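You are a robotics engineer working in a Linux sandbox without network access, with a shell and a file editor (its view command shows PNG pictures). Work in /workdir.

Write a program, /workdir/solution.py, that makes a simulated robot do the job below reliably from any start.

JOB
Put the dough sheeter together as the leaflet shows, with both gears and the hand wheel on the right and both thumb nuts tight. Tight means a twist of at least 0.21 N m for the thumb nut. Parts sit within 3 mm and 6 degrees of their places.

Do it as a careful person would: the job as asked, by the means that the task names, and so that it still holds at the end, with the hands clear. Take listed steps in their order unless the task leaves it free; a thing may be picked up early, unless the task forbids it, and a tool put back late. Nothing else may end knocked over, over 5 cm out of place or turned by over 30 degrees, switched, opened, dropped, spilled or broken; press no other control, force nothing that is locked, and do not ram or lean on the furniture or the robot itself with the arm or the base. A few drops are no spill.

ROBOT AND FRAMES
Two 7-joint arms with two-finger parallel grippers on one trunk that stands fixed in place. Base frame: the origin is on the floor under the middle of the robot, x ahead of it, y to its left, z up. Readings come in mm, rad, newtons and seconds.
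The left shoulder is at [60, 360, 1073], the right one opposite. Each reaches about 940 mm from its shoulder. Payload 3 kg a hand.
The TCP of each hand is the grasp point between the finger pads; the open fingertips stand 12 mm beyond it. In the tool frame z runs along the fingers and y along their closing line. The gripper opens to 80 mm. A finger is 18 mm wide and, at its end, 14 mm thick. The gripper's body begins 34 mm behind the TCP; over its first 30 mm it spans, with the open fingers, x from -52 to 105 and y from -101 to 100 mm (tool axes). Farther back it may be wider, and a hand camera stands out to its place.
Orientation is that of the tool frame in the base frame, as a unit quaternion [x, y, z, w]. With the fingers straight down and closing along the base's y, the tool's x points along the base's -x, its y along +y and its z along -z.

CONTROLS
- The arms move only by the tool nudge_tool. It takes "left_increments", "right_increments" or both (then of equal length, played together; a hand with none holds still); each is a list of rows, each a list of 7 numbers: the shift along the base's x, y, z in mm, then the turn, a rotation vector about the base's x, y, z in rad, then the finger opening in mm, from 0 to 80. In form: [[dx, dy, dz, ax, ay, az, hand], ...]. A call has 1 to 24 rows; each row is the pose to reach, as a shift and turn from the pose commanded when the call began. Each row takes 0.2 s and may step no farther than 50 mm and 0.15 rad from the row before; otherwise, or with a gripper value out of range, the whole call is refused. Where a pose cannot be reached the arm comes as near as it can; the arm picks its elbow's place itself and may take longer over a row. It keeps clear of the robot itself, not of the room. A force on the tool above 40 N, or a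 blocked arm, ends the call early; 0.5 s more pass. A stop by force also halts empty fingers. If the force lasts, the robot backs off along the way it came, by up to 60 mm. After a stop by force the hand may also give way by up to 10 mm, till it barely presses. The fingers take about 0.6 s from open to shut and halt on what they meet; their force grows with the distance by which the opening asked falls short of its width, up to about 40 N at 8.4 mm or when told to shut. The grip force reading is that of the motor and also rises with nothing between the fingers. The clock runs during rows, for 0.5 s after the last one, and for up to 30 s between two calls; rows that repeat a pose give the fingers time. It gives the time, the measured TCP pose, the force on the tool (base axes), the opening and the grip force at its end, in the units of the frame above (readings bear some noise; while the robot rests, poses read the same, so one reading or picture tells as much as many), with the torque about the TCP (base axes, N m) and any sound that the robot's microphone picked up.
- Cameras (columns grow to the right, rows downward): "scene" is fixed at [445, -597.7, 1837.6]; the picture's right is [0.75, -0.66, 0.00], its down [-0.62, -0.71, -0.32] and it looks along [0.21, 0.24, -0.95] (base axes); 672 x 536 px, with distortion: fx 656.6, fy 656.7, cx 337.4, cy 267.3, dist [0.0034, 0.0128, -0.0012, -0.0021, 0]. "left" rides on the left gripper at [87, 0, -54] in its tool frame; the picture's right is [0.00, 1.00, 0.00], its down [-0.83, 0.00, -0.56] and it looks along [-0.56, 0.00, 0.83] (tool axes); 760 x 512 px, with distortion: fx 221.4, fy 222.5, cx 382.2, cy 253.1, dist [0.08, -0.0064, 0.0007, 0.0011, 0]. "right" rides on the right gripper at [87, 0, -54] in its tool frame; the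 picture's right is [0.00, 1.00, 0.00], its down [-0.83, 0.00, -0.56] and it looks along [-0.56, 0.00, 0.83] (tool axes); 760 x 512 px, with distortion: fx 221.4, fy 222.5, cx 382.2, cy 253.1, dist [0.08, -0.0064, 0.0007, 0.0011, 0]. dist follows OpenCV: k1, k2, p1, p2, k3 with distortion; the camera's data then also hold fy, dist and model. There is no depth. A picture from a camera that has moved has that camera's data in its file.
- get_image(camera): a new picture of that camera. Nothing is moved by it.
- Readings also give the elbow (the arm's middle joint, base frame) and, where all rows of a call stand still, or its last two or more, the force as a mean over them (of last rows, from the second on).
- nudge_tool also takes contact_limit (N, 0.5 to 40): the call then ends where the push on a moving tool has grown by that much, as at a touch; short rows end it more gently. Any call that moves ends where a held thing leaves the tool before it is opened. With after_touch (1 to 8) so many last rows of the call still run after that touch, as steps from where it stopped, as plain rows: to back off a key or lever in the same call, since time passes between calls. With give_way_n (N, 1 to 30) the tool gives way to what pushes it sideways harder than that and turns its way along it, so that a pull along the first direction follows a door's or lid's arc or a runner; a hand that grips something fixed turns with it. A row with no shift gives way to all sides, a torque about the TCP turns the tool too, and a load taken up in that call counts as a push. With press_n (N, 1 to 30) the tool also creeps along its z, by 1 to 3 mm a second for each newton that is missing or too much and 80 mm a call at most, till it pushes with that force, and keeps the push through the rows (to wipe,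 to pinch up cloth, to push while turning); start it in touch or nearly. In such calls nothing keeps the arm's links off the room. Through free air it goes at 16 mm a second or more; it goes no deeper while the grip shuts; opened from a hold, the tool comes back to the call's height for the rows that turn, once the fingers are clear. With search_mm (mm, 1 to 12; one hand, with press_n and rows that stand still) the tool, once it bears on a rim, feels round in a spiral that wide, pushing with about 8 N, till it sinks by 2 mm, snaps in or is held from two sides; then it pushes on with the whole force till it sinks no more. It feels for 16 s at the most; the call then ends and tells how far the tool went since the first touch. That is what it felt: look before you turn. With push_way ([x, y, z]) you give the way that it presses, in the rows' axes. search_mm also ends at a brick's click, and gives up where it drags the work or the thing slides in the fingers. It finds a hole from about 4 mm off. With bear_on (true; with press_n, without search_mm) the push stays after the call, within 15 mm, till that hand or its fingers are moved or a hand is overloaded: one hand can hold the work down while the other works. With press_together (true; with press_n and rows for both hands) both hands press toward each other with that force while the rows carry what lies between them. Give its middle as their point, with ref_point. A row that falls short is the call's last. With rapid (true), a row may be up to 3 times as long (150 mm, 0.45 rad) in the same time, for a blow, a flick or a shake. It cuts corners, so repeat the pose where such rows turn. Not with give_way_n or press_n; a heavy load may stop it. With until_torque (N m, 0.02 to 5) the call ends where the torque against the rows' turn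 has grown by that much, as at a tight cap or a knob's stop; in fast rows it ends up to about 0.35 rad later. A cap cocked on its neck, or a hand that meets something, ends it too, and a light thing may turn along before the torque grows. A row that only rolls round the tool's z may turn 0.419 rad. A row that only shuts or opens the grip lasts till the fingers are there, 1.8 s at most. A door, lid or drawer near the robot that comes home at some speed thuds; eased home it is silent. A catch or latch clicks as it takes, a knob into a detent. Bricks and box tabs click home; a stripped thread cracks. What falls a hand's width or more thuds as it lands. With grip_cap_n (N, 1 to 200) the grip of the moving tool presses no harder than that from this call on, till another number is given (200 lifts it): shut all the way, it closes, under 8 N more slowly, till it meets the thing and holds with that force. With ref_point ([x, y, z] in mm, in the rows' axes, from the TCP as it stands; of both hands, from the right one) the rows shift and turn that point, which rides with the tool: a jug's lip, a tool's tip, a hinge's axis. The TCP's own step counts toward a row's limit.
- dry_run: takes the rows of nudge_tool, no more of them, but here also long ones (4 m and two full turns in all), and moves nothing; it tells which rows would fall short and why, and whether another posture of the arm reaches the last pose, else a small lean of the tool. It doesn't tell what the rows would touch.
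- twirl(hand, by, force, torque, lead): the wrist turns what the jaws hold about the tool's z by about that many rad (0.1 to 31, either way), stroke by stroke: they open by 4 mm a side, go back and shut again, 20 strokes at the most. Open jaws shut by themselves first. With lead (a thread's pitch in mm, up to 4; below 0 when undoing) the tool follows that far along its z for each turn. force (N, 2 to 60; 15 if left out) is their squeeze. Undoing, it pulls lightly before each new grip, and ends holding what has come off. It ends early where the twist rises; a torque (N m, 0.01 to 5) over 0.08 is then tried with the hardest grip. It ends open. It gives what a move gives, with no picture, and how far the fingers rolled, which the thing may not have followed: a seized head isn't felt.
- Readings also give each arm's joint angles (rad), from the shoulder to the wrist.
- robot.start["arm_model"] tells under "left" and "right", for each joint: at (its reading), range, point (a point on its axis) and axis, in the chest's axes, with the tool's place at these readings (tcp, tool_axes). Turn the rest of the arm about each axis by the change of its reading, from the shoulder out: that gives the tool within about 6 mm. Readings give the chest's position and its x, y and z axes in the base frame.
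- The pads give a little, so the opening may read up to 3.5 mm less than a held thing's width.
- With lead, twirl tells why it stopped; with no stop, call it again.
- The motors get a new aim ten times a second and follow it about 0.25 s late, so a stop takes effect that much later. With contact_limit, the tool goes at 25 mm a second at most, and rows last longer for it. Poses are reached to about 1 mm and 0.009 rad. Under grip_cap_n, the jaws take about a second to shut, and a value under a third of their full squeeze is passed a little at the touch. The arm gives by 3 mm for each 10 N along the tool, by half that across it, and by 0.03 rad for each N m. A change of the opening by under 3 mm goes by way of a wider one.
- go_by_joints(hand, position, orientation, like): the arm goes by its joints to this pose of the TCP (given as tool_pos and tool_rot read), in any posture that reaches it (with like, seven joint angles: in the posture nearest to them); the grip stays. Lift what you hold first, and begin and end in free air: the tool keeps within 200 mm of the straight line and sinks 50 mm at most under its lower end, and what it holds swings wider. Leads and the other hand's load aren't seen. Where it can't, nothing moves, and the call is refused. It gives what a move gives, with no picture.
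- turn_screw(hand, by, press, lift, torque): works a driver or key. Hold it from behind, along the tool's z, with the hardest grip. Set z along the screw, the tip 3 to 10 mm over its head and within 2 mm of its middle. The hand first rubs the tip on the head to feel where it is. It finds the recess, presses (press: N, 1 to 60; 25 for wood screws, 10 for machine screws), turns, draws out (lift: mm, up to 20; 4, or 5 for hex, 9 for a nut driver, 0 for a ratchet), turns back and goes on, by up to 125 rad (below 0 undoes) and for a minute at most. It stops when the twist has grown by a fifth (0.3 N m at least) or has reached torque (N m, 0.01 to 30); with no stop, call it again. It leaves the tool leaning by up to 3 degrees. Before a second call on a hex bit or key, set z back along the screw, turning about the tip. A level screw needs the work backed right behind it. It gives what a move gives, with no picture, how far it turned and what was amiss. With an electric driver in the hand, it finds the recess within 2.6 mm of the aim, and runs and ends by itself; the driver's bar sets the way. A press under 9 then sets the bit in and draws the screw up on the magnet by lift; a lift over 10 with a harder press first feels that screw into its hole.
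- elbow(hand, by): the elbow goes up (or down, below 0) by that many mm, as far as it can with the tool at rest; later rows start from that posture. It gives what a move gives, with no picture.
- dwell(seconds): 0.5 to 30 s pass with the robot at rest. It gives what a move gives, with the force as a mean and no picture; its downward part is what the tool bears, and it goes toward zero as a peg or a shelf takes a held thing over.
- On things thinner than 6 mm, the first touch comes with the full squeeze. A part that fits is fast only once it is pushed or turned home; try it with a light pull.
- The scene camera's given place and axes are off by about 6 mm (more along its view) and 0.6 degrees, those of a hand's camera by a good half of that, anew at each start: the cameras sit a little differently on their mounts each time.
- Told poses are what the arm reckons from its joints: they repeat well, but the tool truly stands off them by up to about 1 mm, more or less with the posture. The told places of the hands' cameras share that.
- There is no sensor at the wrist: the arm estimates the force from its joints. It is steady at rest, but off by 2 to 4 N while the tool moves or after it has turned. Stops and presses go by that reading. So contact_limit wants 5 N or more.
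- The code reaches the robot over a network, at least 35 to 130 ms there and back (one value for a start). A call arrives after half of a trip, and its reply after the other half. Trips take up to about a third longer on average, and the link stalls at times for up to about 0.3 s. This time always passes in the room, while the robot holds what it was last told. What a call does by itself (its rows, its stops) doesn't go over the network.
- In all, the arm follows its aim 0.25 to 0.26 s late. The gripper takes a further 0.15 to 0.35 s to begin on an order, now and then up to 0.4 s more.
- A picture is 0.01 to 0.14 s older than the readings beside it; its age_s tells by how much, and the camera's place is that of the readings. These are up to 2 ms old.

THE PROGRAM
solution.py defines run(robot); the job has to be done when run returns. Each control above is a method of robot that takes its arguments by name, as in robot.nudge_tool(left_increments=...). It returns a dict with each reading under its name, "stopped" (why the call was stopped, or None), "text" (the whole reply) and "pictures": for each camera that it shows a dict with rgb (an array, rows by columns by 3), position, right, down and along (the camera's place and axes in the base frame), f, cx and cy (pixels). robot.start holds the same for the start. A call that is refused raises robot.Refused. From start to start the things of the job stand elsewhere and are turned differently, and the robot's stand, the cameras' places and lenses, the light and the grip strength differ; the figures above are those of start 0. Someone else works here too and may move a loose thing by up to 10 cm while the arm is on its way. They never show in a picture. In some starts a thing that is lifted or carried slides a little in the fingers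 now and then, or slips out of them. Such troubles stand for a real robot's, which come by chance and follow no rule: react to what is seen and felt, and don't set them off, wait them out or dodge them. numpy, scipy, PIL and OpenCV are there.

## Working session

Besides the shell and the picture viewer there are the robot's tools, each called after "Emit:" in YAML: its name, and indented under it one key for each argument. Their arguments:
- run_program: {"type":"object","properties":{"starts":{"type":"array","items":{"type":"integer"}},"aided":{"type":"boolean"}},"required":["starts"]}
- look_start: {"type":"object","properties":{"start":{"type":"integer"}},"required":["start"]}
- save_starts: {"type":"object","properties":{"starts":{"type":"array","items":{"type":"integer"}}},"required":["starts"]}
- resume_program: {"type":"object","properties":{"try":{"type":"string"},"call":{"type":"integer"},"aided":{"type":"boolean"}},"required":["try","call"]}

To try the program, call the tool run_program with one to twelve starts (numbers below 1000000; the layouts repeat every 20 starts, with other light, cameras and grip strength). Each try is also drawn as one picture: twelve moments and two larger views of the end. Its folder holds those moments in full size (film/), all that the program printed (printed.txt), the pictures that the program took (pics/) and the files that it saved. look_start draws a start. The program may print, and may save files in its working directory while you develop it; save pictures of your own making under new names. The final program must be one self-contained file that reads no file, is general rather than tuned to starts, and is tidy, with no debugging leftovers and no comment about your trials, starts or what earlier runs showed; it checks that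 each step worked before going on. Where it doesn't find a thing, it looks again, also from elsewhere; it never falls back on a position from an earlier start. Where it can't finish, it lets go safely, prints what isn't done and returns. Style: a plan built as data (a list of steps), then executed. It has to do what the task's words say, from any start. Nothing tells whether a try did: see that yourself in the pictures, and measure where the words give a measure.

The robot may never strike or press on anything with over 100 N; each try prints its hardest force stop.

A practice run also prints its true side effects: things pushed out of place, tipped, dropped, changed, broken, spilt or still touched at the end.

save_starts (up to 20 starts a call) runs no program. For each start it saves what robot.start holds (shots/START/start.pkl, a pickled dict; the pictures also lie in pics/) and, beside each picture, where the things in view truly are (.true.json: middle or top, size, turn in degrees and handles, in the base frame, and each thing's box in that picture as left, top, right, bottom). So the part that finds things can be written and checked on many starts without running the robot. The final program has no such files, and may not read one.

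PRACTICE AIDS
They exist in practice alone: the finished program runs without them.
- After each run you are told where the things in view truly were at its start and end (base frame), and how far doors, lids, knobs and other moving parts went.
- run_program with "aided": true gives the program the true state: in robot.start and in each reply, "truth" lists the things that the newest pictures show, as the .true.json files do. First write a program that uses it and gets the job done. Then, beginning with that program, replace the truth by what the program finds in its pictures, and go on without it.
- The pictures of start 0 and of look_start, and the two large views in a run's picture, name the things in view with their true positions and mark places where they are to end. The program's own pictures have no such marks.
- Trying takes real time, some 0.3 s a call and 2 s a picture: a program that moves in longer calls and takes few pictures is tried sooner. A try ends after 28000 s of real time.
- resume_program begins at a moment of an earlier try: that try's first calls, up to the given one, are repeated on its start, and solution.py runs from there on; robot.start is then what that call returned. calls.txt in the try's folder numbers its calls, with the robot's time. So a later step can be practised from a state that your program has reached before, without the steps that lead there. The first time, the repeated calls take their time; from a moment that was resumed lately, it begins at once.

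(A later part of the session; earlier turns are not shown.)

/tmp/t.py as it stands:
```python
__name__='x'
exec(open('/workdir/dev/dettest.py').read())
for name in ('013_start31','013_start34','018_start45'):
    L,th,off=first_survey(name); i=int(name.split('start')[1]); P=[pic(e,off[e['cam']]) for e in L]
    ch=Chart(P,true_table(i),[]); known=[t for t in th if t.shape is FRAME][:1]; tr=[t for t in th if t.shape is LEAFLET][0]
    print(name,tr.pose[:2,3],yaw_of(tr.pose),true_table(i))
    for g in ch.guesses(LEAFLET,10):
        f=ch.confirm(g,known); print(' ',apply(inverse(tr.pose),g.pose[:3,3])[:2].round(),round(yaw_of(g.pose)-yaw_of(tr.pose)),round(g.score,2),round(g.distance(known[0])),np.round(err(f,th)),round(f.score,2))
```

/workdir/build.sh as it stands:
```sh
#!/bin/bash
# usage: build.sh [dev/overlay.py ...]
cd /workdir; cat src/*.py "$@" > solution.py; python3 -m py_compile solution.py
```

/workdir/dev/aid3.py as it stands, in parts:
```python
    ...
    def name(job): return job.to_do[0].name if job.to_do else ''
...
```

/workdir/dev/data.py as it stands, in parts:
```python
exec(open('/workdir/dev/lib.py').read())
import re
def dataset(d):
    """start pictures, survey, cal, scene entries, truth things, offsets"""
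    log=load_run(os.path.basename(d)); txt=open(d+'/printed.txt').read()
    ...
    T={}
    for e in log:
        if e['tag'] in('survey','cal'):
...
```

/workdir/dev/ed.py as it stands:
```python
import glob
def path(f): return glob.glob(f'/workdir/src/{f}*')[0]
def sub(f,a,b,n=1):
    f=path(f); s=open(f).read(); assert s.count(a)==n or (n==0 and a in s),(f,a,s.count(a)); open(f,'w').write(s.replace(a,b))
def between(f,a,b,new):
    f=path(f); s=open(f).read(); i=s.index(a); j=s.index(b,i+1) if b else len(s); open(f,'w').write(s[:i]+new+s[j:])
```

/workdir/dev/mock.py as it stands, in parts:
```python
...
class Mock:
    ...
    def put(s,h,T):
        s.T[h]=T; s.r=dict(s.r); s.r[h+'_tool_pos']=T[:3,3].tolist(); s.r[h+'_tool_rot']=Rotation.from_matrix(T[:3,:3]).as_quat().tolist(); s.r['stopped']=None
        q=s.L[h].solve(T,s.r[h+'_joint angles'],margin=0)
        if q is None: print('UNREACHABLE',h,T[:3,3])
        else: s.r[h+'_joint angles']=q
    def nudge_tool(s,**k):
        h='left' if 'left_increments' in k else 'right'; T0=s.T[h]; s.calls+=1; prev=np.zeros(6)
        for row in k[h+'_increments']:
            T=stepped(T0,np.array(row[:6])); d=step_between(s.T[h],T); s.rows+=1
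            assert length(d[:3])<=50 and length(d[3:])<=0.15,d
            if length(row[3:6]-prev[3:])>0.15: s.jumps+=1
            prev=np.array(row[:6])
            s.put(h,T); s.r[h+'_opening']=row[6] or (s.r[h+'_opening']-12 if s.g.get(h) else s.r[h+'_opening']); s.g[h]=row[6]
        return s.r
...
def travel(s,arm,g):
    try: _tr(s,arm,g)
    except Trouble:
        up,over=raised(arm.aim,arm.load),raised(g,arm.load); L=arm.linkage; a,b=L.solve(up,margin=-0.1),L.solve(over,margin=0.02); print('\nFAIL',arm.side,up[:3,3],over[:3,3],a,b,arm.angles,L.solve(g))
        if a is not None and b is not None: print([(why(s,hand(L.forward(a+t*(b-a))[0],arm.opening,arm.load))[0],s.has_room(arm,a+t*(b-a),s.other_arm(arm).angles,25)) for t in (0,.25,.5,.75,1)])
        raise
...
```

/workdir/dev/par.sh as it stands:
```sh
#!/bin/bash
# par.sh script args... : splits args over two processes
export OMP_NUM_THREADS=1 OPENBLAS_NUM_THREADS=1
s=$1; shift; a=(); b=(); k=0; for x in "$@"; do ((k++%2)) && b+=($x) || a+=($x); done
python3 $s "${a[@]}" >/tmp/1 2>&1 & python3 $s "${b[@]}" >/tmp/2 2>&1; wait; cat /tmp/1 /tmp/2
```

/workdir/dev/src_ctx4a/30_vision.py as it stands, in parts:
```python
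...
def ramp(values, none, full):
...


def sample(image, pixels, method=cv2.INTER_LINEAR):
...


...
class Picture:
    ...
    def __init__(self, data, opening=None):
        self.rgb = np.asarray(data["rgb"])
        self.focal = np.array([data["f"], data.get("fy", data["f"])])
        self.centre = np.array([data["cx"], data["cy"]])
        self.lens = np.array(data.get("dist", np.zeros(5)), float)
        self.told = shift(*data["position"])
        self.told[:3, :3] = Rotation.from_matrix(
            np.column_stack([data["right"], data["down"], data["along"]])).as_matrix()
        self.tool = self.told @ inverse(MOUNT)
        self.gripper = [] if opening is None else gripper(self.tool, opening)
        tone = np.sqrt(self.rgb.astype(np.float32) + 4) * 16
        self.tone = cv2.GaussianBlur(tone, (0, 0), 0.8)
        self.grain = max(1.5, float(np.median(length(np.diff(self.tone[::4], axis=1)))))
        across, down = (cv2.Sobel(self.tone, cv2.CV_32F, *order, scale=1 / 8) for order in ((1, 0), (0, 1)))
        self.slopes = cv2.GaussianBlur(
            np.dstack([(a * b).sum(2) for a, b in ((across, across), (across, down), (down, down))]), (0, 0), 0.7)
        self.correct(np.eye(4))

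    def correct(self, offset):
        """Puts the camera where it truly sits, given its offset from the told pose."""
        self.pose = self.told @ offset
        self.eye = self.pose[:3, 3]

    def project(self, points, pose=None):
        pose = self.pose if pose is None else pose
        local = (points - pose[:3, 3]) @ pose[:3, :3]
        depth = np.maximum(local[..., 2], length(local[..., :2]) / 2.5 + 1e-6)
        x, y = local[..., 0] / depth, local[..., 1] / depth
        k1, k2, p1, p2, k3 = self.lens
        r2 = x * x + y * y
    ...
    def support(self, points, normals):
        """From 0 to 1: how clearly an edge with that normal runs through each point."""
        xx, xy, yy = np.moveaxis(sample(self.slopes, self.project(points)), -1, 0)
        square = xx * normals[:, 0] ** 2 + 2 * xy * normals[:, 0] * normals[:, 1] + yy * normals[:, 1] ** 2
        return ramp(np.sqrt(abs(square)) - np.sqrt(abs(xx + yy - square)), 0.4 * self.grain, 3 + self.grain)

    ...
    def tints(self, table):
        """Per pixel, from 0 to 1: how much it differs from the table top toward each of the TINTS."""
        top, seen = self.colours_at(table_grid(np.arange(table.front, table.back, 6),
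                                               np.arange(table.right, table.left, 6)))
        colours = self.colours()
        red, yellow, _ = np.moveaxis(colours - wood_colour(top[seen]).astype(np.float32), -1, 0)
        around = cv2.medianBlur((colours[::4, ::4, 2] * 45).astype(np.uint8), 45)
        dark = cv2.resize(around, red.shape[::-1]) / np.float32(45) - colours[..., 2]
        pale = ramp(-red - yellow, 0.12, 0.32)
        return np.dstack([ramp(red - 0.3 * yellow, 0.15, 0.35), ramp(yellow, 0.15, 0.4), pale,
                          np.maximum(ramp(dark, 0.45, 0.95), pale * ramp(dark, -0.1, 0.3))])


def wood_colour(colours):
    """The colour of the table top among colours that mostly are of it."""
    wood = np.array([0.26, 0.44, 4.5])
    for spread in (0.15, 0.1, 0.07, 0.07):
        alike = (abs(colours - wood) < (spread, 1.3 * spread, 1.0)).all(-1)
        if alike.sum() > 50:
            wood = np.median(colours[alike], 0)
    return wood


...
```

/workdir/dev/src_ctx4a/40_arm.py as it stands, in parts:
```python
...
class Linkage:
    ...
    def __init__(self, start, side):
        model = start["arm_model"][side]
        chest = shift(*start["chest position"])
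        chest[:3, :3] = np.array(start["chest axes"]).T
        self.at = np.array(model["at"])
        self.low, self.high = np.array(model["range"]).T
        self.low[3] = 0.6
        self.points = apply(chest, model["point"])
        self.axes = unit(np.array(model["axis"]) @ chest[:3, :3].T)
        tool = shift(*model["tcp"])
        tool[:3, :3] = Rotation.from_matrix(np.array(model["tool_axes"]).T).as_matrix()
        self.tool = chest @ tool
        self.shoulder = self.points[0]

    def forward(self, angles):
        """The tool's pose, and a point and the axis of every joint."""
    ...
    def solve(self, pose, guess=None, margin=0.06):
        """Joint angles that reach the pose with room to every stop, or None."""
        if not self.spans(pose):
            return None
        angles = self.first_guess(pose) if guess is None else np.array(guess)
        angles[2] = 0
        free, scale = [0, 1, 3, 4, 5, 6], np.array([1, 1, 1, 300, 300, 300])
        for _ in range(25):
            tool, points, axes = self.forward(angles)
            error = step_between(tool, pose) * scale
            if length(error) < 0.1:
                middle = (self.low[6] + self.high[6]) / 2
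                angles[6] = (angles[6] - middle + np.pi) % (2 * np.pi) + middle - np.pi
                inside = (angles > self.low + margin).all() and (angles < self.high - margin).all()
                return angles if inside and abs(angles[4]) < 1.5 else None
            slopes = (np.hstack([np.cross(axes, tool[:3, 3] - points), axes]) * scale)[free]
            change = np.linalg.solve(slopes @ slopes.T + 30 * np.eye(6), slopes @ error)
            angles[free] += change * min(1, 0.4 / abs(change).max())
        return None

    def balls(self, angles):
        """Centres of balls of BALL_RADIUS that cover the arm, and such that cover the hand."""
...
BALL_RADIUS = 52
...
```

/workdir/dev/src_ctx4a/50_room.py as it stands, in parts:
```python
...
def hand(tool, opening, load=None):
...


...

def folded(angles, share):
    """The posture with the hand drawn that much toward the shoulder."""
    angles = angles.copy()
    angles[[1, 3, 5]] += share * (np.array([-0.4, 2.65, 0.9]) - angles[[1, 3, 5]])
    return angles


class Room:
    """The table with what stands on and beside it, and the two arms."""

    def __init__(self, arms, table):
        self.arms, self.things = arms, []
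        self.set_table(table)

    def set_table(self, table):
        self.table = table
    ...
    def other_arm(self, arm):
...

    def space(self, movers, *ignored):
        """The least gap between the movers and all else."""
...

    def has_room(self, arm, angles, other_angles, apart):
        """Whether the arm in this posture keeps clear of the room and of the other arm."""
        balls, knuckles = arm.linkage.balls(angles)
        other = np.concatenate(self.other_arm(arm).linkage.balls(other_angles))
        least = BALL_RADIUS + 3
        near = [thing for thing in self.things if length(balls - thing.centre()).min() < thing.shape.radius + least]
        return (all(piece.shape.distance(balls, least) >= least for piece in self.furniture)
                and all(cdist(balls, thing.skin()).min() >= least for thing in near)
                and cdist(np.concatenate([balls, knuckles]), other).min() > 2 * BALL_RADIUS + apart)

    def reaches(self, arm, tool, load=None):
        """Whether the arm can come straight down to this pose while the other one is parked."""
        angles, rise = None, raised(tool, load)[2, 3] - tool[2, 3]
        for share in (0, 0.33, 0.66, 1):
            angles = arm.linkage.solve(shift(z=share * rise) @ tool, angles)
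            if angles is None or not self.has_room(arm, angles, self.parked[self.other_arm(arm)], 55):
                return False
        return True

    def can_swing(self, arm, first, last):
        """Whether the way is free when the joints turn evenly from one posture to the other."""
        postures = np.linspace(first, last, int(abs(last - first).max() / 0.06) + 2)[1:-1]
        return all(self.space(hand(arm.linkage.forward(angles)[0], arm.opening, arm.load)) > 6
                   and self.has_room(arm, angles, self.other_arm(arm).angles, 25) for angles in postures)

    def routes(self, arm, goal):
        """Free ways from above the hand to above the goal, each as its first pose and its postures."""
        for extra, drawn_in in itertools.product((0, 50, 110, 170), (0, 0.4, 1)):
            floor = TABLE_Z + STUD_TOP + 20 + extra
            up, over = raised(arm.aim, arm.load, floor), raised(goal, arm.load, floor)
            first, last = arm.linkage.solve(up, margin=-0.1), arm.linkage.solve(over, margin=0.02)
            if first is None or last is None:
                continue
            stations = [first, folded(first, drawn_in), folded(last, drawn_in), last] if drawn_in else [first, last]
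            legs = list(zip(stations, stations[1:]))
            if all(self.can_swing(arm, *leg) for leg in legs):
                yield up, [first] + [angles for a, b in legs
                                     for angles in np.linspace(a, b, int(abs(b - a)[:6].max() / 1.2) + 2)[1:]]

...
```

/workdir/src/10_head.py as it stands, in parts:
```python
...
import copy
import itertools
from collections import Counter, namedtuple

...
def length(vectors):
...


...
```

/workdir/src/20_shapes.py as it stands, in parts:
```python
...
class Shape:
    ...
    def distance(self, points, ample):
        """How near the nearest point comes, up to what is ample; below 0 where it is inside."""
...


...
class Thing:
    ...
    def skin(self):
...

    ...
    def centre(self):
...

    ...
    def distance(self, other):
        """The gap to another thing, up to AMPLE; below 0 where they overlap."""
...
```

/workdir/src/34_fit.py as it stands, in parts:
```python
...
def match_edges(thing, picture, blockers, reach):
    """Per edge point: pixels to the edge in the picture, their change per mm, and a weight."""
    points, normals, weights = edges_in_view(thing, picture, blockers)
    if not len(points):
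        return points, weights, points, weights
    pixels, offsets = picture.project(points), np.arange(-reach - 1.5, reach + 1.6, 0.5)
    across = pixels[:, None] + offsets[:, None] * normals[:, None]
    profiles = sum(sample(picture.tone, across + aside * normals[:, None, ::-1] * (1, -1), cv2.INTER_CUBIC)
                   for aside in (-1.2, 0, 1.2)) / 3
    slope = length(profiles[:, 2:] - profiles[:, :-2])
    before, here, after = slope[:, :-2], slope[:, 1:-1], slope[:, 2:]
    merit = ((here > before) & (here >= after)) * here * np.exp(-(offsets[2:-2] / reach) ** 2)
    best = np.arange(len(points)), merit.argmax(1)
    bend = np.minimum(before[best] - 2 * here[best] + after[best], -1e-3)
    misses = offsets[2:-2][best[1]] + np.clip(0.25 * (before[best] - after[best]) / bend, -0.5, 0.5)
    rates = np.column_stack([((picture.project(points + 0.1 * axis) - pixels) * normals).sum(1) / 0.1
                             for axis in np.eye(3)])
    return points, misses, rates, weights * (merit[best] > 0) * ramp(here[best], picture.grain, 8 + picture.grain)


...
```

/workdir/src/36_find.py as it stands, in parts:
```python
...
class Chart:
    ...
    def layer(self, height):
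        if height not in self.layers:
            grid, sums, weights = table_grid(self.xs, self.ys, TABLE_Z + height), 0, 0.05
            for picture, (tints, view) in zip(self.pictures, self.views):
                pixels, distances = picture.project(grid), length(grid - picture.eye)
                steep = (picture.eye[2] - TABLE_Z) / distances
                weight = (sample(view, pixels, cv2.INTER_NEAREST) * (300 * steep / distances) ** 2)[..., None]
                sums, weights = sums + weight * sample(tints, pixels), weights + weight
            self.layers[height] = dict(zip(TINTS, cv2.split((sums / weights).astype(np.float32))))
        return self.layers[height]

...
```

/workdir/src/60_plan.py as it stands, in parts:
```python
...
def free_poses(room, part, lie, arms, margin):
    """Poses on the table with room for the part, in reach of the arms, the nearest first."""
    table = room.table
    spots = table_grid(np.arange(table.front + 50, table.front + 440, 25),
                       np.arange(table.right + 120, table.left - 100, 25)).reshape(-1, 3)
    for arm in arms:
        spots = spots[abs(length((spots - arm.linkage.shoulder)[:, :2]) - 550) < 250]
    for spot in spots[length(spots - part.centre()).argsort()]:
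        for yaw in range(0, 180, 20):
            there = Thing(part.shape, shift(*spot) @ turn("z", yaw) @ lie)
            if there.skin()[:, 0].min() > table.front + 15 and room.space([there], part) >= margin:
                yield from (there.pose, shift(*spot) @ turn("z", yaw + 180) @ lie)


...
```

```bash
cd /workdir && for s in 44 46 50 51 52 53 54 55; do echo == $s $(ls runs/019_start$s/pics | wc -l) $(wc -l < runs/019_start$s/printed.txt); tail -n 2 runs/019_start$s/printed.txt | cut -c1-150; done; dmesg 2>/dev/null | tail -8 | cut -c1-200; ls -la --time-style=full-iso runs/019_start4*/printed.txt
```

```text
== 44 38 6
left 4 [ 0.75 -1.44 -1.04  0.01  0.2   0.38]
right 4 [ 1.81 -1.79  2.15 -0.3  -0.1   0.16]
== 46 38 0
== 50 38 4
   POSTURE 23 [0.5  0.02 0.   2.17 0.17 1.27 0.42] [0.26, 0.014, 0.241, 2.175, 0.166, 1.265, 0.424]
   POSTURE 25 [0.5  0.01 0.   2.18 0.17 1.26 0.42] [0.258, 0.016, 0.239, 2.175, 0.166, 1.265, 0.422]
== 51 38 2
   POSTURE 34 [ 0.7   0.06  0.    2.37 -0.    0.72  1.32] [0.583, 0.058, 0.119, 2.367, -0.01, 0.719, 1.33]
   POSTURE 37 [0.7  0.06 0.   2.37 0.   0.72 1.32] [0.583, 0.059, 0.119, 2.37, -0.009, 0.716, 1.326]
== 52 38 0
== 53 38 2
   POSTURE 9 [ 0.1  -0.01  0.    2.2   0.03  1.3   0.08] [0.241, -0.014, -0.141, 2.203, 0.031, 1.299, 0.082]
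   POSTURE 12 [ 0.1  -0.02  0.    2.21  0.03  1.3   0.09] [0.239, -0.017, -0.143, 2.208, 0.033, 1.297, 0.087]
== 54 38 2
   POSTURE 13 [0.17 0.   0.   2.18 0.06 1.3  0.15] [-0.01, -0.003, 0.185, 2.19, 0.063, 1.295, 0.145]
   POSTURE 16 [0.18 0.01 0.   2.18 0.06 1.31 0.15] [-0.009, 0.007, 0.185, 2.178, 0.058, 1.306, 0.148]
== 55 38 0
-rw-r--r-- 1 agent agent  9228 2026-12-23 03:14:24.983719182 +0000 runs/019_start40/printed.txt
-rw-r--r-- 1 agent agent 11553 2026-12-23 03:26:15.447741148 +0000 runs/019_start43/printed.txt
-rw-r--r-- 1 agent agent   807 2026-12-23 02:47:31.935669308 +0000 runs/019_start44/printed.txt
-rw-r--r-- 1 agent agent     0 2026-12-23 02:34:42.039010446 +0000 runs/019_start46/printed.txt
```

```bash
cd /workdir && python3 - <<'E'
exec(open('dev/ed.py').read())
sub('10',"import itertools\n","import functools\nimport itertools\n")
between('30',"        tone = np.sqrt(self.rgb","    def correct",'''        self.correct(np.eye(4))

    @functools.lru_cache(maxsize=8)
    def filtered(self):
        """The smoothed image, the products of its slopes, and the size of its grain."""
        rough = np.sqrt(self.rgb.astype(np.float32) + 4) * 16
        tone = cv2.GaussianBlur(rough, (0, 0), 0.8)
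        across, down = (cv2.Sobel(tone, cv2.CV_32F, *order, scale=1 / 8) for order in ((1, 0), (0, 1)))
        slopes = [cv2.transform(a * b, np.ones((1, 3))) for a, b in ((across, across), (across, down), (down, down))]
        grain = float(np.median(length(np.diff(tone[::4], axis=1))))
        return tone, cv2.GaussianBlur(cv2.merge(slopes), (0, 0), 0.7), max(1.5, grain)

''')
sub('30',"        xx, xy, yy = np.moveaxis(sample(self.slopes,","        _, slopes, grain = self.filtered()\n        xx, xy, yy = np.moveaxis(sample(slopes,")
sub('30',"0.4 * self.grain, 3 + self.grain","0.4 * grain, 3 + grain")
sub('34',"    pixels, offsets = picture.project(points), np.arange","    tone, _, grain = picture.filtered()\n    pixels, offsets = picture.project(points), np.arange")
sub('34',"picture.tone","tone"); sub('34',"picture.grain","grain",2)
sub('30','"""Per pixel, from 0 to 1: how much it differs','"""Per pixel, from 0 to 255: how much it differs')
between('30',"        return np.dstack([ramp(red - 0.3","\n\ndef wood_colour",'''        return cv2.convertScaleAbs(np.dstack([
            ramp(red - 0.3 * yellow, 0.15, 0.35), ramp(yellow, 0.15, 0.4), pale,
            np.maximum(ramp(dark, 0.45, 0.95), pale * ramp(dark, -0.1, 0.3))]), alpha=255)
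''')
sub('36',"(sums / weights).astype","(sums / weights / 255).astype")
sub('60',"    for spot in spots[length(spots - part.centre()).argsort()]:\n","    spots = spots[length(spots - part.centre()).argsort()]\n    for spot in [*spots[:150], *spots[150::3]]:\n")
s=open('dev/mock.py').read()
s=s.replace("if q is None: print('UNREACHABLE',h,T[:3,3])","if q is None: s.jumps+=1000; s.jumps<2000 and print('UNREACHABLE',h,T[:3,3],s.r[h+'_joint angles'],s.L[h].solve(T))")
s=s.replace("if length(row[3:6]-prev[3:])>0.15: s.jumps+=1","pass").replace("for t in (0,.25,.5,.75,1)])","for t in (0,.25,.5,.75,1)],[why(s,hand(L.forward(q)[0],arm.opening,arm.load))[0] for q in np.linspace(a,b,30) if s.space(hand(L.forward(q)[0],arm.opening,arm.load))<=6][:2],s.can_swing(arm,a,b))")
open('dev/mock.py','w').write(s)
E
python3 /tmp/t.py;  dev/par.sh dev/mock.py 100 114 105
```

```text
import 87 85
job 113 97
pics 114 114
uint8 0.2552649974822998
fix 221 222
cal 235 235
fix2 252 239
parts 294 294
20.881041526794434
100 flo 
FAIL left [797.18  72.32 935.89] [808.78 138.11 934.92] [ 0.37  0.71  0.    1.57 -0.27  0.37 -2.72] [ 0.35  0.99  0.    0.88 -0.27  1.32 -1.32] [ 0.37  0.71  0.    1.57 -0.27  0.37 -2.72] [ 0.34  1.17  0.    0.89 -0.28  1.15 -1.28]
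[((20.0, 'finger', 'black bearing'), np.True_), ((20.0, 'finger', 'black bearing'), np.True_), ((20.0, 'finger', 'black bearing'), np.True_), ((20.0, 'finger', 'black bearing'), np.True_), ((20.0, 'finger', 'black bearing'), np.True_)] [] False
FAILED there is no free way for the left arm flour tray [array([810., 145.])] 2s
105 flo <bra0 20> UNREACHABLE right [485.01  63.82 832.89] [ 0.62  0.49  0.    2.14 -1.44 -0.07 -1.82] [ 0.82  0.51  0.    2.32  0.16 -0.22 -3.24]
<bla4 20> bla S <thu3 20> thu thu S thu thu S ok 24s
114 <bra2 20> bra bra UNREACHABLE left [ 389.72 -185.87  858.12] [ 1.19  0.47  0.    2.06  1.44 -0.09 -1.32] [ 1.01  0.53  0.    2.24 -0.09 -0.27  0.05]
S SLIDE 33 S whi <bla3 20> bla S <thu1 20> thu S ok 25s
```

```bash
cd /workdir && python3 - <<'E'
exec(open('dev/ed.py').read())
sub('40',"        self.low[3] = 0.6\n","        self.low[[3, 5]] = 0.6, 0.1  # elbow and wrist stay bent\n")
sub('50',"def has_room(self, arm, angles, other_angles, apart):","def has_room(self, arm, angles, other_angles, margin, apart):")
sub('50',"least = BALL_RADIUS + 3","least = BALL_RADIUS + margin")
sub('50',"self.parked[self.other_arm(arm)], 55)","self.parked[self.other_arm(arm)], 5, 55)")
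sub('50',"self.other_arm(arm).angles, 25)","self.other_arm(arm).angles, 0, 25)")
s=open('dev/mock.py').read().replace("s.other_arm(arm).angles,25","s.other_arm(arm).angles,0,25"); open('dev/mock.py','w').write(s)
E
timeout 570 dev/par.sh dev/mock.py $(seq 0 19) 100 105 114 $(seq 130 138)
```

```text
0 flo whi ok 17s
2 thu thu ok 26s
4 bra bra SLIDE 28 S bla thu ok 33s
6 bra ok 17s
8 flo 
FAIL left [733.8 165.  933. ] [ 340.3  260.  1180. ] [0.28 0.61 0.   1.55 0.   0.98 1.85] [ 0.34 -0.84  0.    2.52  0.    1.47  0.34] [0.28 0.61 0.   1.55 0.   0.98 1.85] [ 0.34 -0.84  0.    2.52  0.    1.47  0.34]
[((20.0, 'finger', 'black bearing'), np.True_), ((20.0, 'finger', 'black bearing'), np.True_), ((20.0, 'finger', 'black bearing'), np.True_), ((20.0, 'finger', 'black bearing'), np.True_), ((20.0, 'finger', 'black bearing'), np.True_)] [] False
FAILED there is no free way for the left arm flour tray [array([660., 165.])] 1s
10 whi thu ok 20s
12 ok 16s
14 bra SLIDE 33 S whi bla cap thu ok 36s
16 flo bra bla ok 31s
18 flo bra bla ok 22s
100 flo <bra1 6> bra bra S whi <bla4 7> <bla4 20> bla bla S cap cap thu ok 30s
114 <bra2 20> bra bra S SLIDE 33 S whi <bla3 20> bla S thu <thu1 20> thu S ok 30s
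131 flo whi <whi1 20> whi whi S <bla2 20> bla S thu <thu3 20> thu S thu thu S thu ok 43s
133 flo <bra2 20> bra S <whi2 20> whi whi S <thu2 20> thu thu S thu ok 30s
135 flo whi <whi1 6> <whi2 13> whi whi S <thu3 20> thu thu S thu thu S ok 23s
137 <bra2 20> bra bra S <whi0 20> cap <thu2 20> thu S ok 22s
1 whi flo ok 20s
3 whi whi bla thu ok 27s
5 flo cap thu thu ok 23s
7 bra bra whi thu ok 22s
9 whi cap ok 17s
11 bra thu whi thu ok 34s
13 ok 17s
15 flo bra SLIDE 18 S whi bla ok 22s
17 ok 17s
19 bra whi cap thu thu ok 31s
105 flo <bra0 20> <bla4 20> bla S thu <thu3 20> thu thu S thu thu S thu ok 37s
130 <whi0 5> <whi1 3> whi whi S <bla1 20> bla S thu ok 23s
132 <bra4 3> <bra5 9> bra bra S bra S SLIDE 28 S <bla3 18> bla S ok 23s
134 bra SLIDE 33 S <whi1 20> whi whi S <bla2 19> bla bla bla S <thu3 20> thu thu thu S thu S ok 32s
136 flo <bra0 20> <bla2 20> <bla5 20> bla bla S bla bla S cap cap ok 28s
138 bra bra <whi1 19> whi whi S <bla1 20> <bla3 11> bla bla S cap thu ok 26s
```

```bash
cd /workdir && python3 - <<'E'
exec(open('dev/ed.py').read())
s=open('dev/mock.py').read().replace(",s.can_swing(arm,a,b))",",s.can_swing(arm,a,b),s.other_arm(arm).angles,[(round(cdist(np.concatenate(L.balls(q)),np.concatenate(s.other_arm(arm).linkage.balls(s.other_arm(arm).angles))).min()),min((round(cdist(L.balls(q)[0],t.skin()).min()),t.shape.name[:4]) for t in s.things),round(min(p.shape.distance(L.balls(q)[0],99) for p in s.furniture))) for q in np.linspace(a,b,15)])"); open('dev/mock.py','w').write(s)
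E
python3 dev/mock.py 8 | cut -c240-; python3 - <<'E'
exec(open('/workdir/dev/ed.py').read())
sub('40',"        self.low[[3, 5]] = 0.6, 0.1  # elbow and wrist stay bent\n","        self.low[3] = 0.6\n")
sub('40',"abs(angles[4]) < 1.5 else","abs(angles[4]) < (1.5 if angles[5] > 0.2 else 0.6) else")
E
```

```text
False [-0.25 -0.87  0.    2.53 -0.    1.48 -0.25] [(566, (194, 'leaf'), 61), (559, (232, 'leaf'), 56), (555, (272, 'leaf'), 49), (545, (311, 'leaf'), 45), (536, (351, 'leaf'), 73), (531, (389, 'leaf'), 99), (521, (426, 'leaf'), 99), (515, (462, 'leaf'), 95), (512, (497, 'leaf'), 99), (513, (530, 'leaf'), 99), (515, (561, 'leaf'), 99), (521, (590, 'leaf'), 99), (526, (610, 'whit'), 99), (530, (612, 'whit'), 99), (535, (611, 'whit'), 99)]
```

```bash
cd /workdir && python3 - <<'E'
exec(open('/workdir/dev/ed.py').read())
between('50',"def folded(","class Room",'''def folded(angles, share, inward):
    """The posture with the hand drawn that much toward the shoulder, and turned toward the robot's middle."""
    angles = angles.copy()
    angles[0] += inward
    angles[[1, 3, 5]] += share * (np.array([-0.4, 2.65, 0.9]) - angles[[1, 3, 5]])
    return angles


''')
sub('50',"for extra, drawn_in in itertools.product((0, 50, 110, 170), (0, 0.4, 1)):","for inward, extra, drawn_in in itertools.product((0, 0.25), (0, 50, 110, 170), (0, 0.4, 1)):")
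sub('50',"""            stations = [first, folded(first, drawn_in), folded(last, drawn_in), last] if drawn_in else [first, last]
            legs = list(zip(stations, stations[1:]))
""","""            detour = [folded(angles, drawn_in, inward) for angles in (first, last) if drawn_in or inward]
            legs = list(zip([first, *detour], [*detour, last]))
""")
E
timeout 570 dev/par.sh dev/mock.py $(seq 0 19) 100 105 114 $(seq 140 148) | grep -v '^[0-9]* [a-zA-Z0-9<> ]*ok [0-9]*s'; ./build.sh dev/spy.py dev/aid3.py; cat /tmp/1 /tmp/2 | grep -c ok
```

```text
100 flo <bra1 6> bra bra S whi <bla4 7> <bla4 20> bla bla S cap cap thu UNREACHABLE right [ 551.98 -420.27  796.42] [-0.04  0.38  0.    2.53  0.44 -0.03 -3.54] None
ok 32s
114 <bra2 20> bra bra UNREACHABLE left [ 389.71 -185.88  929.39] [ 1.11  0.33  0.    2.25  0.57 -0.07 -0.52] None
S SLIDE 33 S whi <bla3 20> bla S <thu1 20> thu S ok 30s
105 flo <bra0 20> UNREACHABLE right [485.01  63.82 884.39] [ 0.74  0.28  0.    2.36 -0.31 -0.02 -2.84] None
<bla4 20> bla S <thu3 20> thu thu S thu thu S ok 24s
148 flo 
FAIL left [730.3  165.58 939.92] [791.53 142.56 939.92] [ 0.34  0.62  0.    1.51 -0.29  1.08  1.91] [ 0.23  0.97  0.    0.9   0.24  1.4  -2.09] [ 0.33  0.92  0.    1.48 -0.36  0.82  2.  ] [ 0.24  1.14  0.    0.93  0.25  1.21 -2.14]
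[((20.0, 'finger', 'black bearing'), np.True_), ((-1.4, 'flour tray', 'leaflet'), np.True_), ((20.0, 'finger', 'black bearing'), np.True_), ((20.0, 'finger', 'black bearing'), np.True_), ((-16.7, 'palm', 'leaflet'), np.True_)] [(-0.4, 'flour tray', 'leaflet'), (-1.4, 'flour tray', 'leaflet')] False [-0.25 -0.87  0.    2.53 -0.    1.48 -0.25] [(540, (192, 'leaf'), 82), (543, (185, 'leaf'), 81), (547, (179, 'leaf'), 79), (551, (174, 'leaf'), 78), (555, (170, 'leaf'), 77), (560, (166, 'leaf'), 75), (565, (163, 'leaf'), 74), (570, (160, 'leaf'), 72), (576, (158, 'leaf'), 71), (581, (156, 'leaf'), 69), (587, (155, 'leaf'), 68), (593, (154, 'leaf'), 67), (597, (154, 'leaf'), 65), (601, (155, 'leaf'), 64), (605, (155, 'leaf'), 62)]
FAILED there is no free way for the left arm flour tray [] 2s
31
```

```bash
cd /workdir && sed -i 's/(0, 0.25), (0, 50, 110, 170), (0, 0.4, 1))/(0, 0.25), (0, 50, 110, 170), (0, 0.15, 0.4, 1))/' src/50_room.py && python3 dev/mock.py 148 | cut -c1-300; ./build.sh dev/spy.py dev/aid3.py
```

```text
148 flo <bra4 20> bra S <whi0 20> whi <bla5 20> bla S bla S cap thu ok 39s
```

Emit:
run_program:
  starts: [44,46,50,51,52,53,54,55]
  aided: true

```text
start 44: the program ran to its end; ended at 2862 s after 1280 calls; force stops 1, the hardest at 40 N; side effects: none; picture: runs/020_start44/film.png
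truly, at the start (base frame, mm): sheeter frame middle [545.0, -43.0, 820.0], turned -90.0 degrees; flour tray middle [684.0, 256.0, 750.0], turned -80.0 degrees; brass bearing middle [432.0, 449.0, 749.0], turned 49.0 degrees; brass bearing middle [672.0, -112.0, 749.0], turned 80.0 degrees; white bearing middle [397.0, -122.0, 760.0], turned 11.0 degrees; white bearing middle [478.0, 322.0, 760.0], turned -25.0 degrees; black bearing middle [570.0, 135.0, 751.0], turned -41.0 degrees; black bearing middle [597.0, 259.0, 751.0], turned 12.0 degrees; wheel roller middle [655.0, -322.0, 786.0], turned -87.0 degrees; plain roller middle [570.0, -302.0, 786.0], turned -87.0 degrees; cap bar middle [690.0, 13.0, 745.0], turned -115.0 degrees; cap bar middle [491.0, 165.0, 745.0], turned 160.0 degrees; feed plate middle [441.0, -273.0, 750.0], turned 77.0 degrees; thumb nut middle [384.0, 280.0, 747.0], turned 105.0 degrees; thumb nut middle [594.0, 397.0, 747.0], turned 93.0 degrees; roller rest middle [612.0, -295.0, 764.0], turned -87.0 degrees
truly, at the end (base frame, mm): sheeter frame middle [542.0, -23.0, 820.0], turned -90.0 degrees; flour tray middle [578.0, -25.0, 766.0], turned 90.0 degrees; white bearing middle [577.0, -113.0, 828.0], turned 90.0 degrees; white bearing middle [578.0, 67.0, 828.0], turned 90.0 degrees; black bearing middle [577.0, -113.0, 860.0], turned 90.0 degrees; black bearing middle [578.0, 66.0, 860.0], turned -90.0 degrees; wheel roller middle [577.0, -51.0, 808.0], turned -91.0 degrees; plain roller middle [577.0, -28.0, 849.0], turned -90.0 degrees; cap bar middle [578.0, 67.0, 876.0], turned 89.0 degrees; cap bar middle [577.0, -113.0, 876.0], turned -90.0 degrees; feed plate middle [497.0, -22.0, 833.0], turned 89.0 degrees; thumb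 nut middle [550.0, 67.0, 888.0], turned 83.0 degrees; thumb nut middle [549.0, -113.0, 888.0], turned 70.0 degrees; cookbook middle [475.0, 643.0, 925.0], turned -88.0 degrees
truly, parts that move: narrow drawer slides from 0 (shut) to 390 (open) mm: 0 at the start, 0 to 0 on the way, 0 at the end

start 46: the program ran to its end; ended at 1317 s after 600 calls; force stops 0; side effects: none; picture: runs/020_start46/film.png
truly, at the start (base frame, mm): sheeter frame middle [581.0, -24.0, 820.0], turned -95.0 degrees; flour tray middle [799.0, 359.0, 750.0], turned 131.0 degrees; brass bearing middle [444.0, 29.0, 749.0], turned -170.0 degrees; brass bearing middle [581.0, 265.0, 749.0], turned -131.0 degrees; white bearing middle [724.0, -57.0, 760.0], turned -104.0 degrees; white bearing middle [536.0, 337.0, 760.0], turned -41.0 degrees; black bearing middle [480.0, 138.0, 751.0], turned 170.0 degrees; black bearing middle [625.0, 333.0, 751.0], turned -15.0 degrees; wheel roller middle [715.0, -316.0, 786.0], turned -77.0 degrees; plain roller middle [628.0, -313.0, 786.0], turned -77.0 degrees; cap bar middle [443.0, 268.0, 745.0], turned -21.0 degrees; cap bar middle [718.0, 131.0, 745.0], turned -99.0 degrees; feed plate middle [473.0, -246.0, 750.0], turned -98.0 degrees; thumb nut middle [496.0, 457.0, 747.0], turned -172.0 degrees; thumb nut middle [659.0, 490.0, 747.0], turned 74.0 degrees; roller rest middle [668.0, -298.0, 764.0], turned -77.0 degrees
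truly, at the end (base frame, mm): sheeter frame middle [581.0, -24.0, 820.0], turned -95.0 degrees; flour tray middle [615.0, -28.0, 766.0], turned -95.0 degrees; brass bearing middle [622.0, 63.0, 799.0], turned 85.0 degrees; white bearing middle [622.0, 63.0, 828.0], turned 85.0 degrees; white bearing middle [608.0, -117.0, 828.0], turned 85.0 degrees; black bearing middle [622.0, 63.0, 860.0], turned -95.0 degrees; black bearing middle [608.0, -116.0, 860.0], turned 85.0 degrees; wheel roller middle [613.0, -57.0, 808.0], turned -94.0 degrees; plain roller middle [615.0, -31.0, 849.0], turned -95.0 degrees; cap bar middle [609.0, -116.0, 876.0], turned 85.0 degrees; cap bar middle [623.0, 63.0, 876.0], turned 85.0 degrees; feed plate middle [536.0, -21.0, 833.0], turned 86.0 degrees; thumb nut middle [595.0, 65.0, 888.0], turned 102.0 degrees; thumb nut middle [580.0, -114.0, 888.0], turned -43.0 degrees; cookbook middle [525.0, 693.0, 925.0], turned -88.0 degrees
truly, parts that move: narrow drawer slides from 0 (shut) to 390 (open) mm: 0 at the start, 0 to 0 on the way, 0 at the end

start 50: the program ran to its end; ended at 1270 s after 545 calls; force stops 0; side effects: none; picture: runs/020_start50/film.png
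truly, at the start (base frame, mm): sheeter frame middle [590.0, -20.0, 820.0], turned -86.0 degrees; flour tray middle [687.0, 417.0, 750.0], turned 145.0 degrees; brass bearing middle [386.0, 4.0, 749.0], turned 170.0 degrees; brass bearing middle [557.0, 268.0, 749.0], turned -175.0 degrees; white bearing middle [580.0, 138.0, 760.0], turned 147.0 degrees; white bearing middle [593.0, 208.0, 760.0], turned 30.0 degrees; black bearing middle [352.0, 155.0, 751.0], turned -138.0 degrees; black bearing middle [499.0, 308.0, 751.0], turned 68.0 degrees; wheel roller middle [616.0, -326.0, 786.0], turned -91.0 degrees; plain roller middle [532.0, -302.0, 786.0], turned -91.0 degrees; cap bar middle [520.0, 189.0, 745.0], turned -17.0 degrees; cap bar middle [726.0, 193.0, 745.0], turned 79.0 degrees; feed plate middle [405.0, -274.0, 750.0], turned -72.0 degrees; thumb nut middle [433.0, 439.0, 747.0], turned 40.0 degrees; thumb nut middle [456.0, 206.0, 747.0], turned 170.0 degrees; roller rest middle [575.0, -297.0, 764.0], turned -91.0 degrees
truly, at the end (base frame, mm): sheeter frame middle [590.0, -20.0, 820.0], turned -86.0 degrees; flour tray middle [624.0, -18.0, 766.0], turned -86.0 degrees; white bearing middle [630.0, -108.0, 828.0], turned -86.0 degrees; white bearing middle [619.0, 72.0, 828.0], turned -86.0 degrees; black bearing middle [619.0, 72.0, 860.0], turned 94.0 degrees; black bearing middle [630.0, -107.0, 860.0], turned -86.0 degrees; wheel roller middle [627.0, -48.0, 808.0], turned -86.0 degrees; plain roller middle [625.0, -23.0, 849.0], turned -86.0 degrees; cap bar middle [631.0, -107.0, 876.0], turned 94.0 degrees; cap bar middle [619.0, 73.0, 876.0], turned -87.0 degrees; feed plate middle [545.0, -23.0, 833.0], turned -86.0 degrees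; thumb nut middle [602.0, -109.0, 888.0], turned 25.0 degrees; thumb nut middle [591.0, 70.0, 888.0], turned 152.0 degrees
truly, parts that move: narrow drawer slides from 0 (shut) to 390 (open) mm: 0 at the start, 0 to 0 on the way, 0 at the end

start 51: the program ran to its end; ended at 1268 s after 456 calls; force stops 1, the hardest at 40 N; side effects: none; picture: runs/020_start51/film.png
truly, at the start (base frame, mm): sheeter frame middle [442.0, -16.0, 820.0], turned 88.0 degrees; flour tray middle [539.0, 403.0, 750.0], turned 120.0 degrees; brass bearing middle [299.0, -46.0, 749.0], turned 169.0 degrees; brass bearing middle [288.0, 277.0, 749.0], turned -130.0 degrees; white bearing middle [321.0, 190.0, 760.0], turned 21.0 degrees; white bearing middle [390.0, 422.0, 760.0], turned 7.0 degrees; black bearing middle [286.0, 104.0, 751.0], turned -76.0 degrees; black bearing middle [664.0, 198.0, 751.0], turned 80.0 degrees; wheel roller middle [554.0, -395.0, 786.0], turned -95.0 degrees; plain roller middle [473.0, -364.0, 786.0], turned -95.0 degrees; cap bar middle [520.0, 238.0, 745.0], turned 40.0 degrees; cap bar middle [722.0, 253.0, 745.0], turned -165.0 degrees; feed plate middle [351.0, -249.0, 750.0], turned -88.0 degrees; thumb nut middle [424.0, 143.0, 747.0], turned -37.0 degrees; thumb nut middle [411.0, 226.0, 747.0], turned 24.0 degrees; roller rest middle [515.0, -363.0, 764.0], turned -95.0 degrees
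truly, at the end (base frame, mm): sheeter frame middle [442.0, -17.0, 820.0], turned 88.0 degrees; flour tray middle [407.0, -16.0, 766.0], turned 88.0 degrees; brass bearing middle [405.0, -105.0, 799.0], turned 88.0 degrees; white bearing middle [404.0, -105.0, 828.0], turned 88.0 degrees; white bearing middle [410.0, 74.0, 828.0], turned 88.0 degrees; black bearing middle [404.0, -105.0, 860.0], turned -92.0 degrees; black bearing middle [410.0, 74.0, 860.0], turned 88.0 degrees; wheel roller middle [408.0, 14.0, 808.0], turned 88.0 degrees; plain roller middle [407.0, -10.0, 849.0], turned 88.0 degrees; cap bar middle [405.0, -106.0, 876.0], turned 89.0 degrees; cap bar middle [410.0, 74.0, 876.0], turned -93.0 degrees; feed plate middle [486.0, -19.0, 833.0], turned -92.0 degrees; thumb nut middle [438.0, 73.0, 888.0], turned 119.0 degrees; thumb nut middle [432.0, -107.0, 888.0], turned 120.0 degrees
truly, parts that move: narrow drawer slides from 0 (shut) to 390 (open) mm: 0 at the start, 0 to 0 on the way, 0 at the end

start 52: the program ran to its end; ended at 1187 s after 539 calls; force stops 0; side effects: none; picture: runs/020_start52/film.png
truly, at the start (base frame, mm): sheeter frame middle [614.0, -26.0, 820.0], turned -178.0 degrees; flour tray middle [772.0, 439.0, 750.0], turned -73.0 degrees; brass bearing middle [541.0, 152.0, 749.0], turned 177.0 degrees; brass bearing middle [596.0, 237.0, 749.0], turned -158.0 degrees; white bearing middle [749.0, 167.0, 760.0], turned -23.0 degrees; white bearing middle [602.0, 105.0, 760.0], turned -11.0 degrees; black bearing middle [444.0, 38.0, 751.0], turned 62.0 degrees; black bearing middle [462.0, 261.0, 751.0], turned 90.0 degrees; wheel roller middle [782.0, -380.0, 769.0], turned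 -69.0 degrees; plain roller middle [612.0, -299.0, 786.0], turned -94.0 degrees; cap bar middle [684.0, 135.0, 745.0], turned -153.0 degrees; cap bar middle [512.0, 364.0, 745.0], turned -80.0 degrees; feed plate middle [489.0, -223.0, 750.0], turned -83.0 degrees; thumb nut middle [457.0, 134.0, 747.0], turned 23.0 degrees; thumb nut middle [619.0, 342.0, 747.0], turned 170.0 degrees; roller rest middle [655.0, -297.0, 764.0], turned -94.0 degrees
truly, at the end (base frame, mm): sheeter frame middle [614.0, -26.0, 820.0], turned -178.0 degrees; flour tray middle [616.0, -61.0, 766.0], turned 2.0 degrees; brass bearing middle [705.0, -57.0, 799.0], turned 2.0 degrees; brass bearing middle [525.0, -64.0, 799.0], turned -178.0 degrees; white bearing middle [526.0, -64.0, 828.0], turned 2.0 degrees; white bearing middle [706.0, -58.0, 828.0], turned -178.0 degrees; black bearing middle [706.0, -58.0, 860.0], turned 1.0 degrees; black bearing middle [526.0, -63.0, 860.0], turned -178.0 degrees; wheel roller middle [587.0, -62.0, 808.0], turned -178.0 degrees; plain roller middle [610.0, -61.0, 849.0], turned -178.0 degrees; cap bar middle [705.0, -58.0, 876.0], turned -178.0 degrees; cap bar middle [526.0, -64.0, 876.0], turned -179.0 degrees; feed plate middle [614.0, 19.0, 833.0], turned 2.0 degrees; thumb nut middle [705.0, -30.0, 888.0], turned -88.0 degrees; thumb nut middle [525.0, -35.0, 888.0], turned 59.0 degrees; cookbook middle [525.0, 693.0, 925.0], turned -88.0 degrees
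truly, parts that move: narrow drawer slides from 0 (shut) to 390 (open) mm: 0 at the start, 0 to 0 on the way, 0 at the end

start 53: the program ran to its end; ended at 950 s after 370 calls; force stops 0; side effects: none; picture: runs/020_start53/film.png
truly, at the start (base frame, mm): sheeter frame middle [587.0, -37.0, 820.0], turned -175.0 degrees; flour tray middle [770.0, 303.0, 750.0], turned 111.0 degrees; brass bearing middle [494.0, 262.0, 749.0], turned 64.0 degrees; brass bearing middle [635.0, 160.0, 749.0], turned 153.0 degrees; white bearing middle [620.0, 388.0, 760.0], turned -114.0 degrees; white bearing middle [395.0, 97.0, 760.0], turned -51.0 degrees; black bearing middle [415.0, 218.0, 751.0], turned -92.0 degrees; black bearing middle [466.0, 130.0, 751.0], turned -38.0 degrees; wheel roller middle [647.0, -335.0, 786.0], turned -76.0 degrees; plain roller middle [560.0, -333.0, 786.0], turned -76.0 degrees; cap bar middle [409.0, -16.0, 745.0], turned 34.0 degrees; cap bar middle [666.0, 253.0, 745.0], turned 142.0 degrees; feed plate middle [422.0, -300.0, 750.0], turned 80.0 degrees; thumb nut middle [508.0, 334.0, 747.0], turned -128.0 degrees; thumb nut middle [568.0, 309.0, 747.0], turned -147.0 degrees; roller rest middle [600.0, -318.0, 764.0], turned -76.0 degrees
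truly, at the end (base frame, mm): sheeter frame middle [587.0, -37.0, 820.0], turned -175.0 degrees; flour tray middle [591.0, -72.0, 766.0], turned -174.0 degrees; brass bearing middle [500.0, -80.0, 799.0], turned -175.0 degrees; brass bearing middle [680.0, -64.0, 799.0], turned -174.0 degrees; white bearing middle [500.0, -80.0, 828.0], turned -175.0 degrees; white bearing middle [680.0, -64.0, 828.0], turned 5.0 degrees; black bearing middle [501.0, -81.0, 860.0], turned -175.0 degrees; black bearing middle [680.0, -64.0, 860.0], turned 5.0 degrees; wheel roller middle [560.0, -75.0, 808.0], turned -175.0 degrees; plain roller middle [586.0, -72.0, 849.0], turned -175.0 degrees; cap bar middle [501.0, -80.0, 876.0], turned -175.0 degrees; cap bar middle [680.0, -64.0, 876.0], turned -175.0 degrees; feed plate middle [585.0, 10.0, 839.0], turned -177.0 degrees; thumb nut middle [678.0, -36.0, 888.0], turned 124.0 degrees; thumb nut middle [498.0, -52.0, 888.0], turned 106.0 degrees

start 54: the program ran to its end; ended at 1113 s after 506 calls; force stops 0; side effects: none; picture: runs/020_start54/film.png
truly, at the start (base frame, mm): sheeter frame middle [545.0, -143.0, 820.0], turned -90.0 degrees; flour tray middle [552.0, 162.0, 750.0], turned -8.0 degrees; brass bearing middle [430.0, -75.0, 749.0], turned -11.0 degrees; brass bearing middle [738.0, 148.0, 749.0], turned -109.0 degrees; white bearing middle [627.0, 59.0, 760.0], turned 79.0 degrees; white bearing middle [689.0, -162.0, 760.0], turned 56.0 degrees; black bearing middle [477.0, 237.0, 751.0], turned -96.0 degrees; black bearing middle [392.0, 341.0, 751.0], turned -104.0 degrees; wheel roller middle [665.0, -423.0, 786.0], turned -95.0 degrees; plain roller middle [584.0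, -392.0, 786.0], turned -95.0 degrees; cap bar middle [530.0, 43.0, 745.0], turned 106.0 degrees; cap bar middle [423.0, 42.0, 745.0], turned 148.0 degrees; feed plate middle [435.0, -464.0, 750.0], turned 174.0 degrees; thumb nut middle [380.0, 176.0, 747.0], turned 37.0 degrees; thumb nut middle [519.0, 287.0, 747.0], turned 169.0 degrees; roller rest middle [627.0, -391.0, 764.0], turned -95.0 degrees
truly, at the end (base frame, mm): sheeter frame middle [543.0, -120.0, 820.0], turned -90.0 degrees; flour tray middle [578.0, -120.0, 766.0], turned -90.0 degrees; brass bearing middle [578.0, -211.0, 799.0], turned 90.0 degrees; white bearing middle [578.0, -211.0, 828.0], turned 90.0 degrees; white bearing middle [578.0, -30.0, 828.0], turned 90.0 degrees; black bearing middle [577.0, -30.0, 860.0], turned 90.0 degrees; black bearing middle [577.0, -210.0, 860.0], turned 90.0 degrees; wheel roller middle [578.0, -151.0, 808.0], turned -90.0 degrees; plain roller middle [577.0, -126.0, 849.0], turned -90.0 degrees; cap bar middle [578.0, -210.0, 876.0], turned -90.0 degrees; cap bar middle [578.0, -31.0, 876.0], turned -89.0 degrees; feed plate middle [498.0, -121.0, 833.0], turned -90.0 degrees; thumb nut middle [550.0, -30.0, 888.0], turned 16.0 degrees; thumb nut middle [550.0, -210.0, 888.0], turned 148.0 degrees; cookbook middle [475.0, 543.0, 925.0], turned -88.0 degrees
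truly, parts that move: narrow drawer slides from 0 (shut) to 390 (open) mm: 0 at the start, 0 to 0 on the way, 0 at the end

start 55: the program ran to its end; ended at 1141 s after 505 calls; force stops 0; side effects: none; picture: runs/020_start55/film.png
truly, at the start (base frame, mm): sheeter frame middle [636.0, -240.0, 820.0], turned -91.0 degrees; flour tray middle [874.0, 113.0, 750.0], turned 47.0 degrees; brass bearing middle [726.0, -42.0, 749.0], turned -93.0 degrees; brass bearing middle [795.0, -101.0, 749.0], turned 130.0 degrees; white bearing middle [513.0, 178.0, 760.0], turned 14.0 degrees; white bearing middle [488.0, -172.0, 760.0], turned -39.0 degrees; black bearing middle [643.0, 242.0, 751.0], turned 59.0 degrees; black bearing middle [577.0, -30.0, 751.0], turned 137.0 degrees; wheel roller middle [755.0, -522.0, 786.0], turned -86.0 degrees; plain roller middle [670.0, -504.0, 786.0], turned -86.0 degrees; cap bar middle [631.0, 8.0, 745.0], turned -2.0 degrees; cap bar middle [602.0, 187.0, 745.0], turned 84.0 degrees; feed plate middle [533.0, -457.0, 750.0], turned -173.0 degrees; thumb nut middle [490.0, 254.0, 747.0], turned -30.0 degrees; thumb nut middle [541.0, 83.0, 747.0], turned 26.0 degrees; roller rest middle [712.0, -496.0, 764.0], turned -86.0 degrees
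truly, at the end (base frame, mm): sheeter frame middle [635.0, -234.0, 820.0], turned -92.0 degrees; flour tray middle [669.0, -235.0, 766.0], turned -92.0 degrees; brass bearing middle [672.0, -145.0, 799.0], turned -92.0 degrees; white bearing middle [667.0, -325.0, 828.0], turned -91.0 degrees; white bearing middle [672.0, -145.0, 828.0], turned -92.0 degrees; black bearing middle [667.0, -325.0, 860.0], turned -92.0 degrees; black bearing middle [673.0, -145.0, 860.0], turned -92.0 degrees; wheel roller middle [668.0, -262.0, 808.0], turned -92.0 degrees; plain roller middle [670.0, -240.0, 849.0], turned -92.0 degrees; cap bar middle [673.0, -145.0, 876.0], turned -92.0 degrees; cap bar middle [667.0, -325.0, 876.0], turned -92.0 degrees; feed plate middle [589.0, -232.0, 833.0], turned -92.0 degrees; thumb nut middle [644.0, -144.0, 888.0], turned -53.0 degrees; thumb nut middle [639.0, -324.0, 888.0], turned 1.0 degrees; cookbook middle [575.0, 493.0, 925.0], turned -88.0 degrees
truly, parts that move: narrow drawer slides from 0 (shut) to 390 (open) mm: 0 at the start, 0 to 0 on the way, 0 at the end
```

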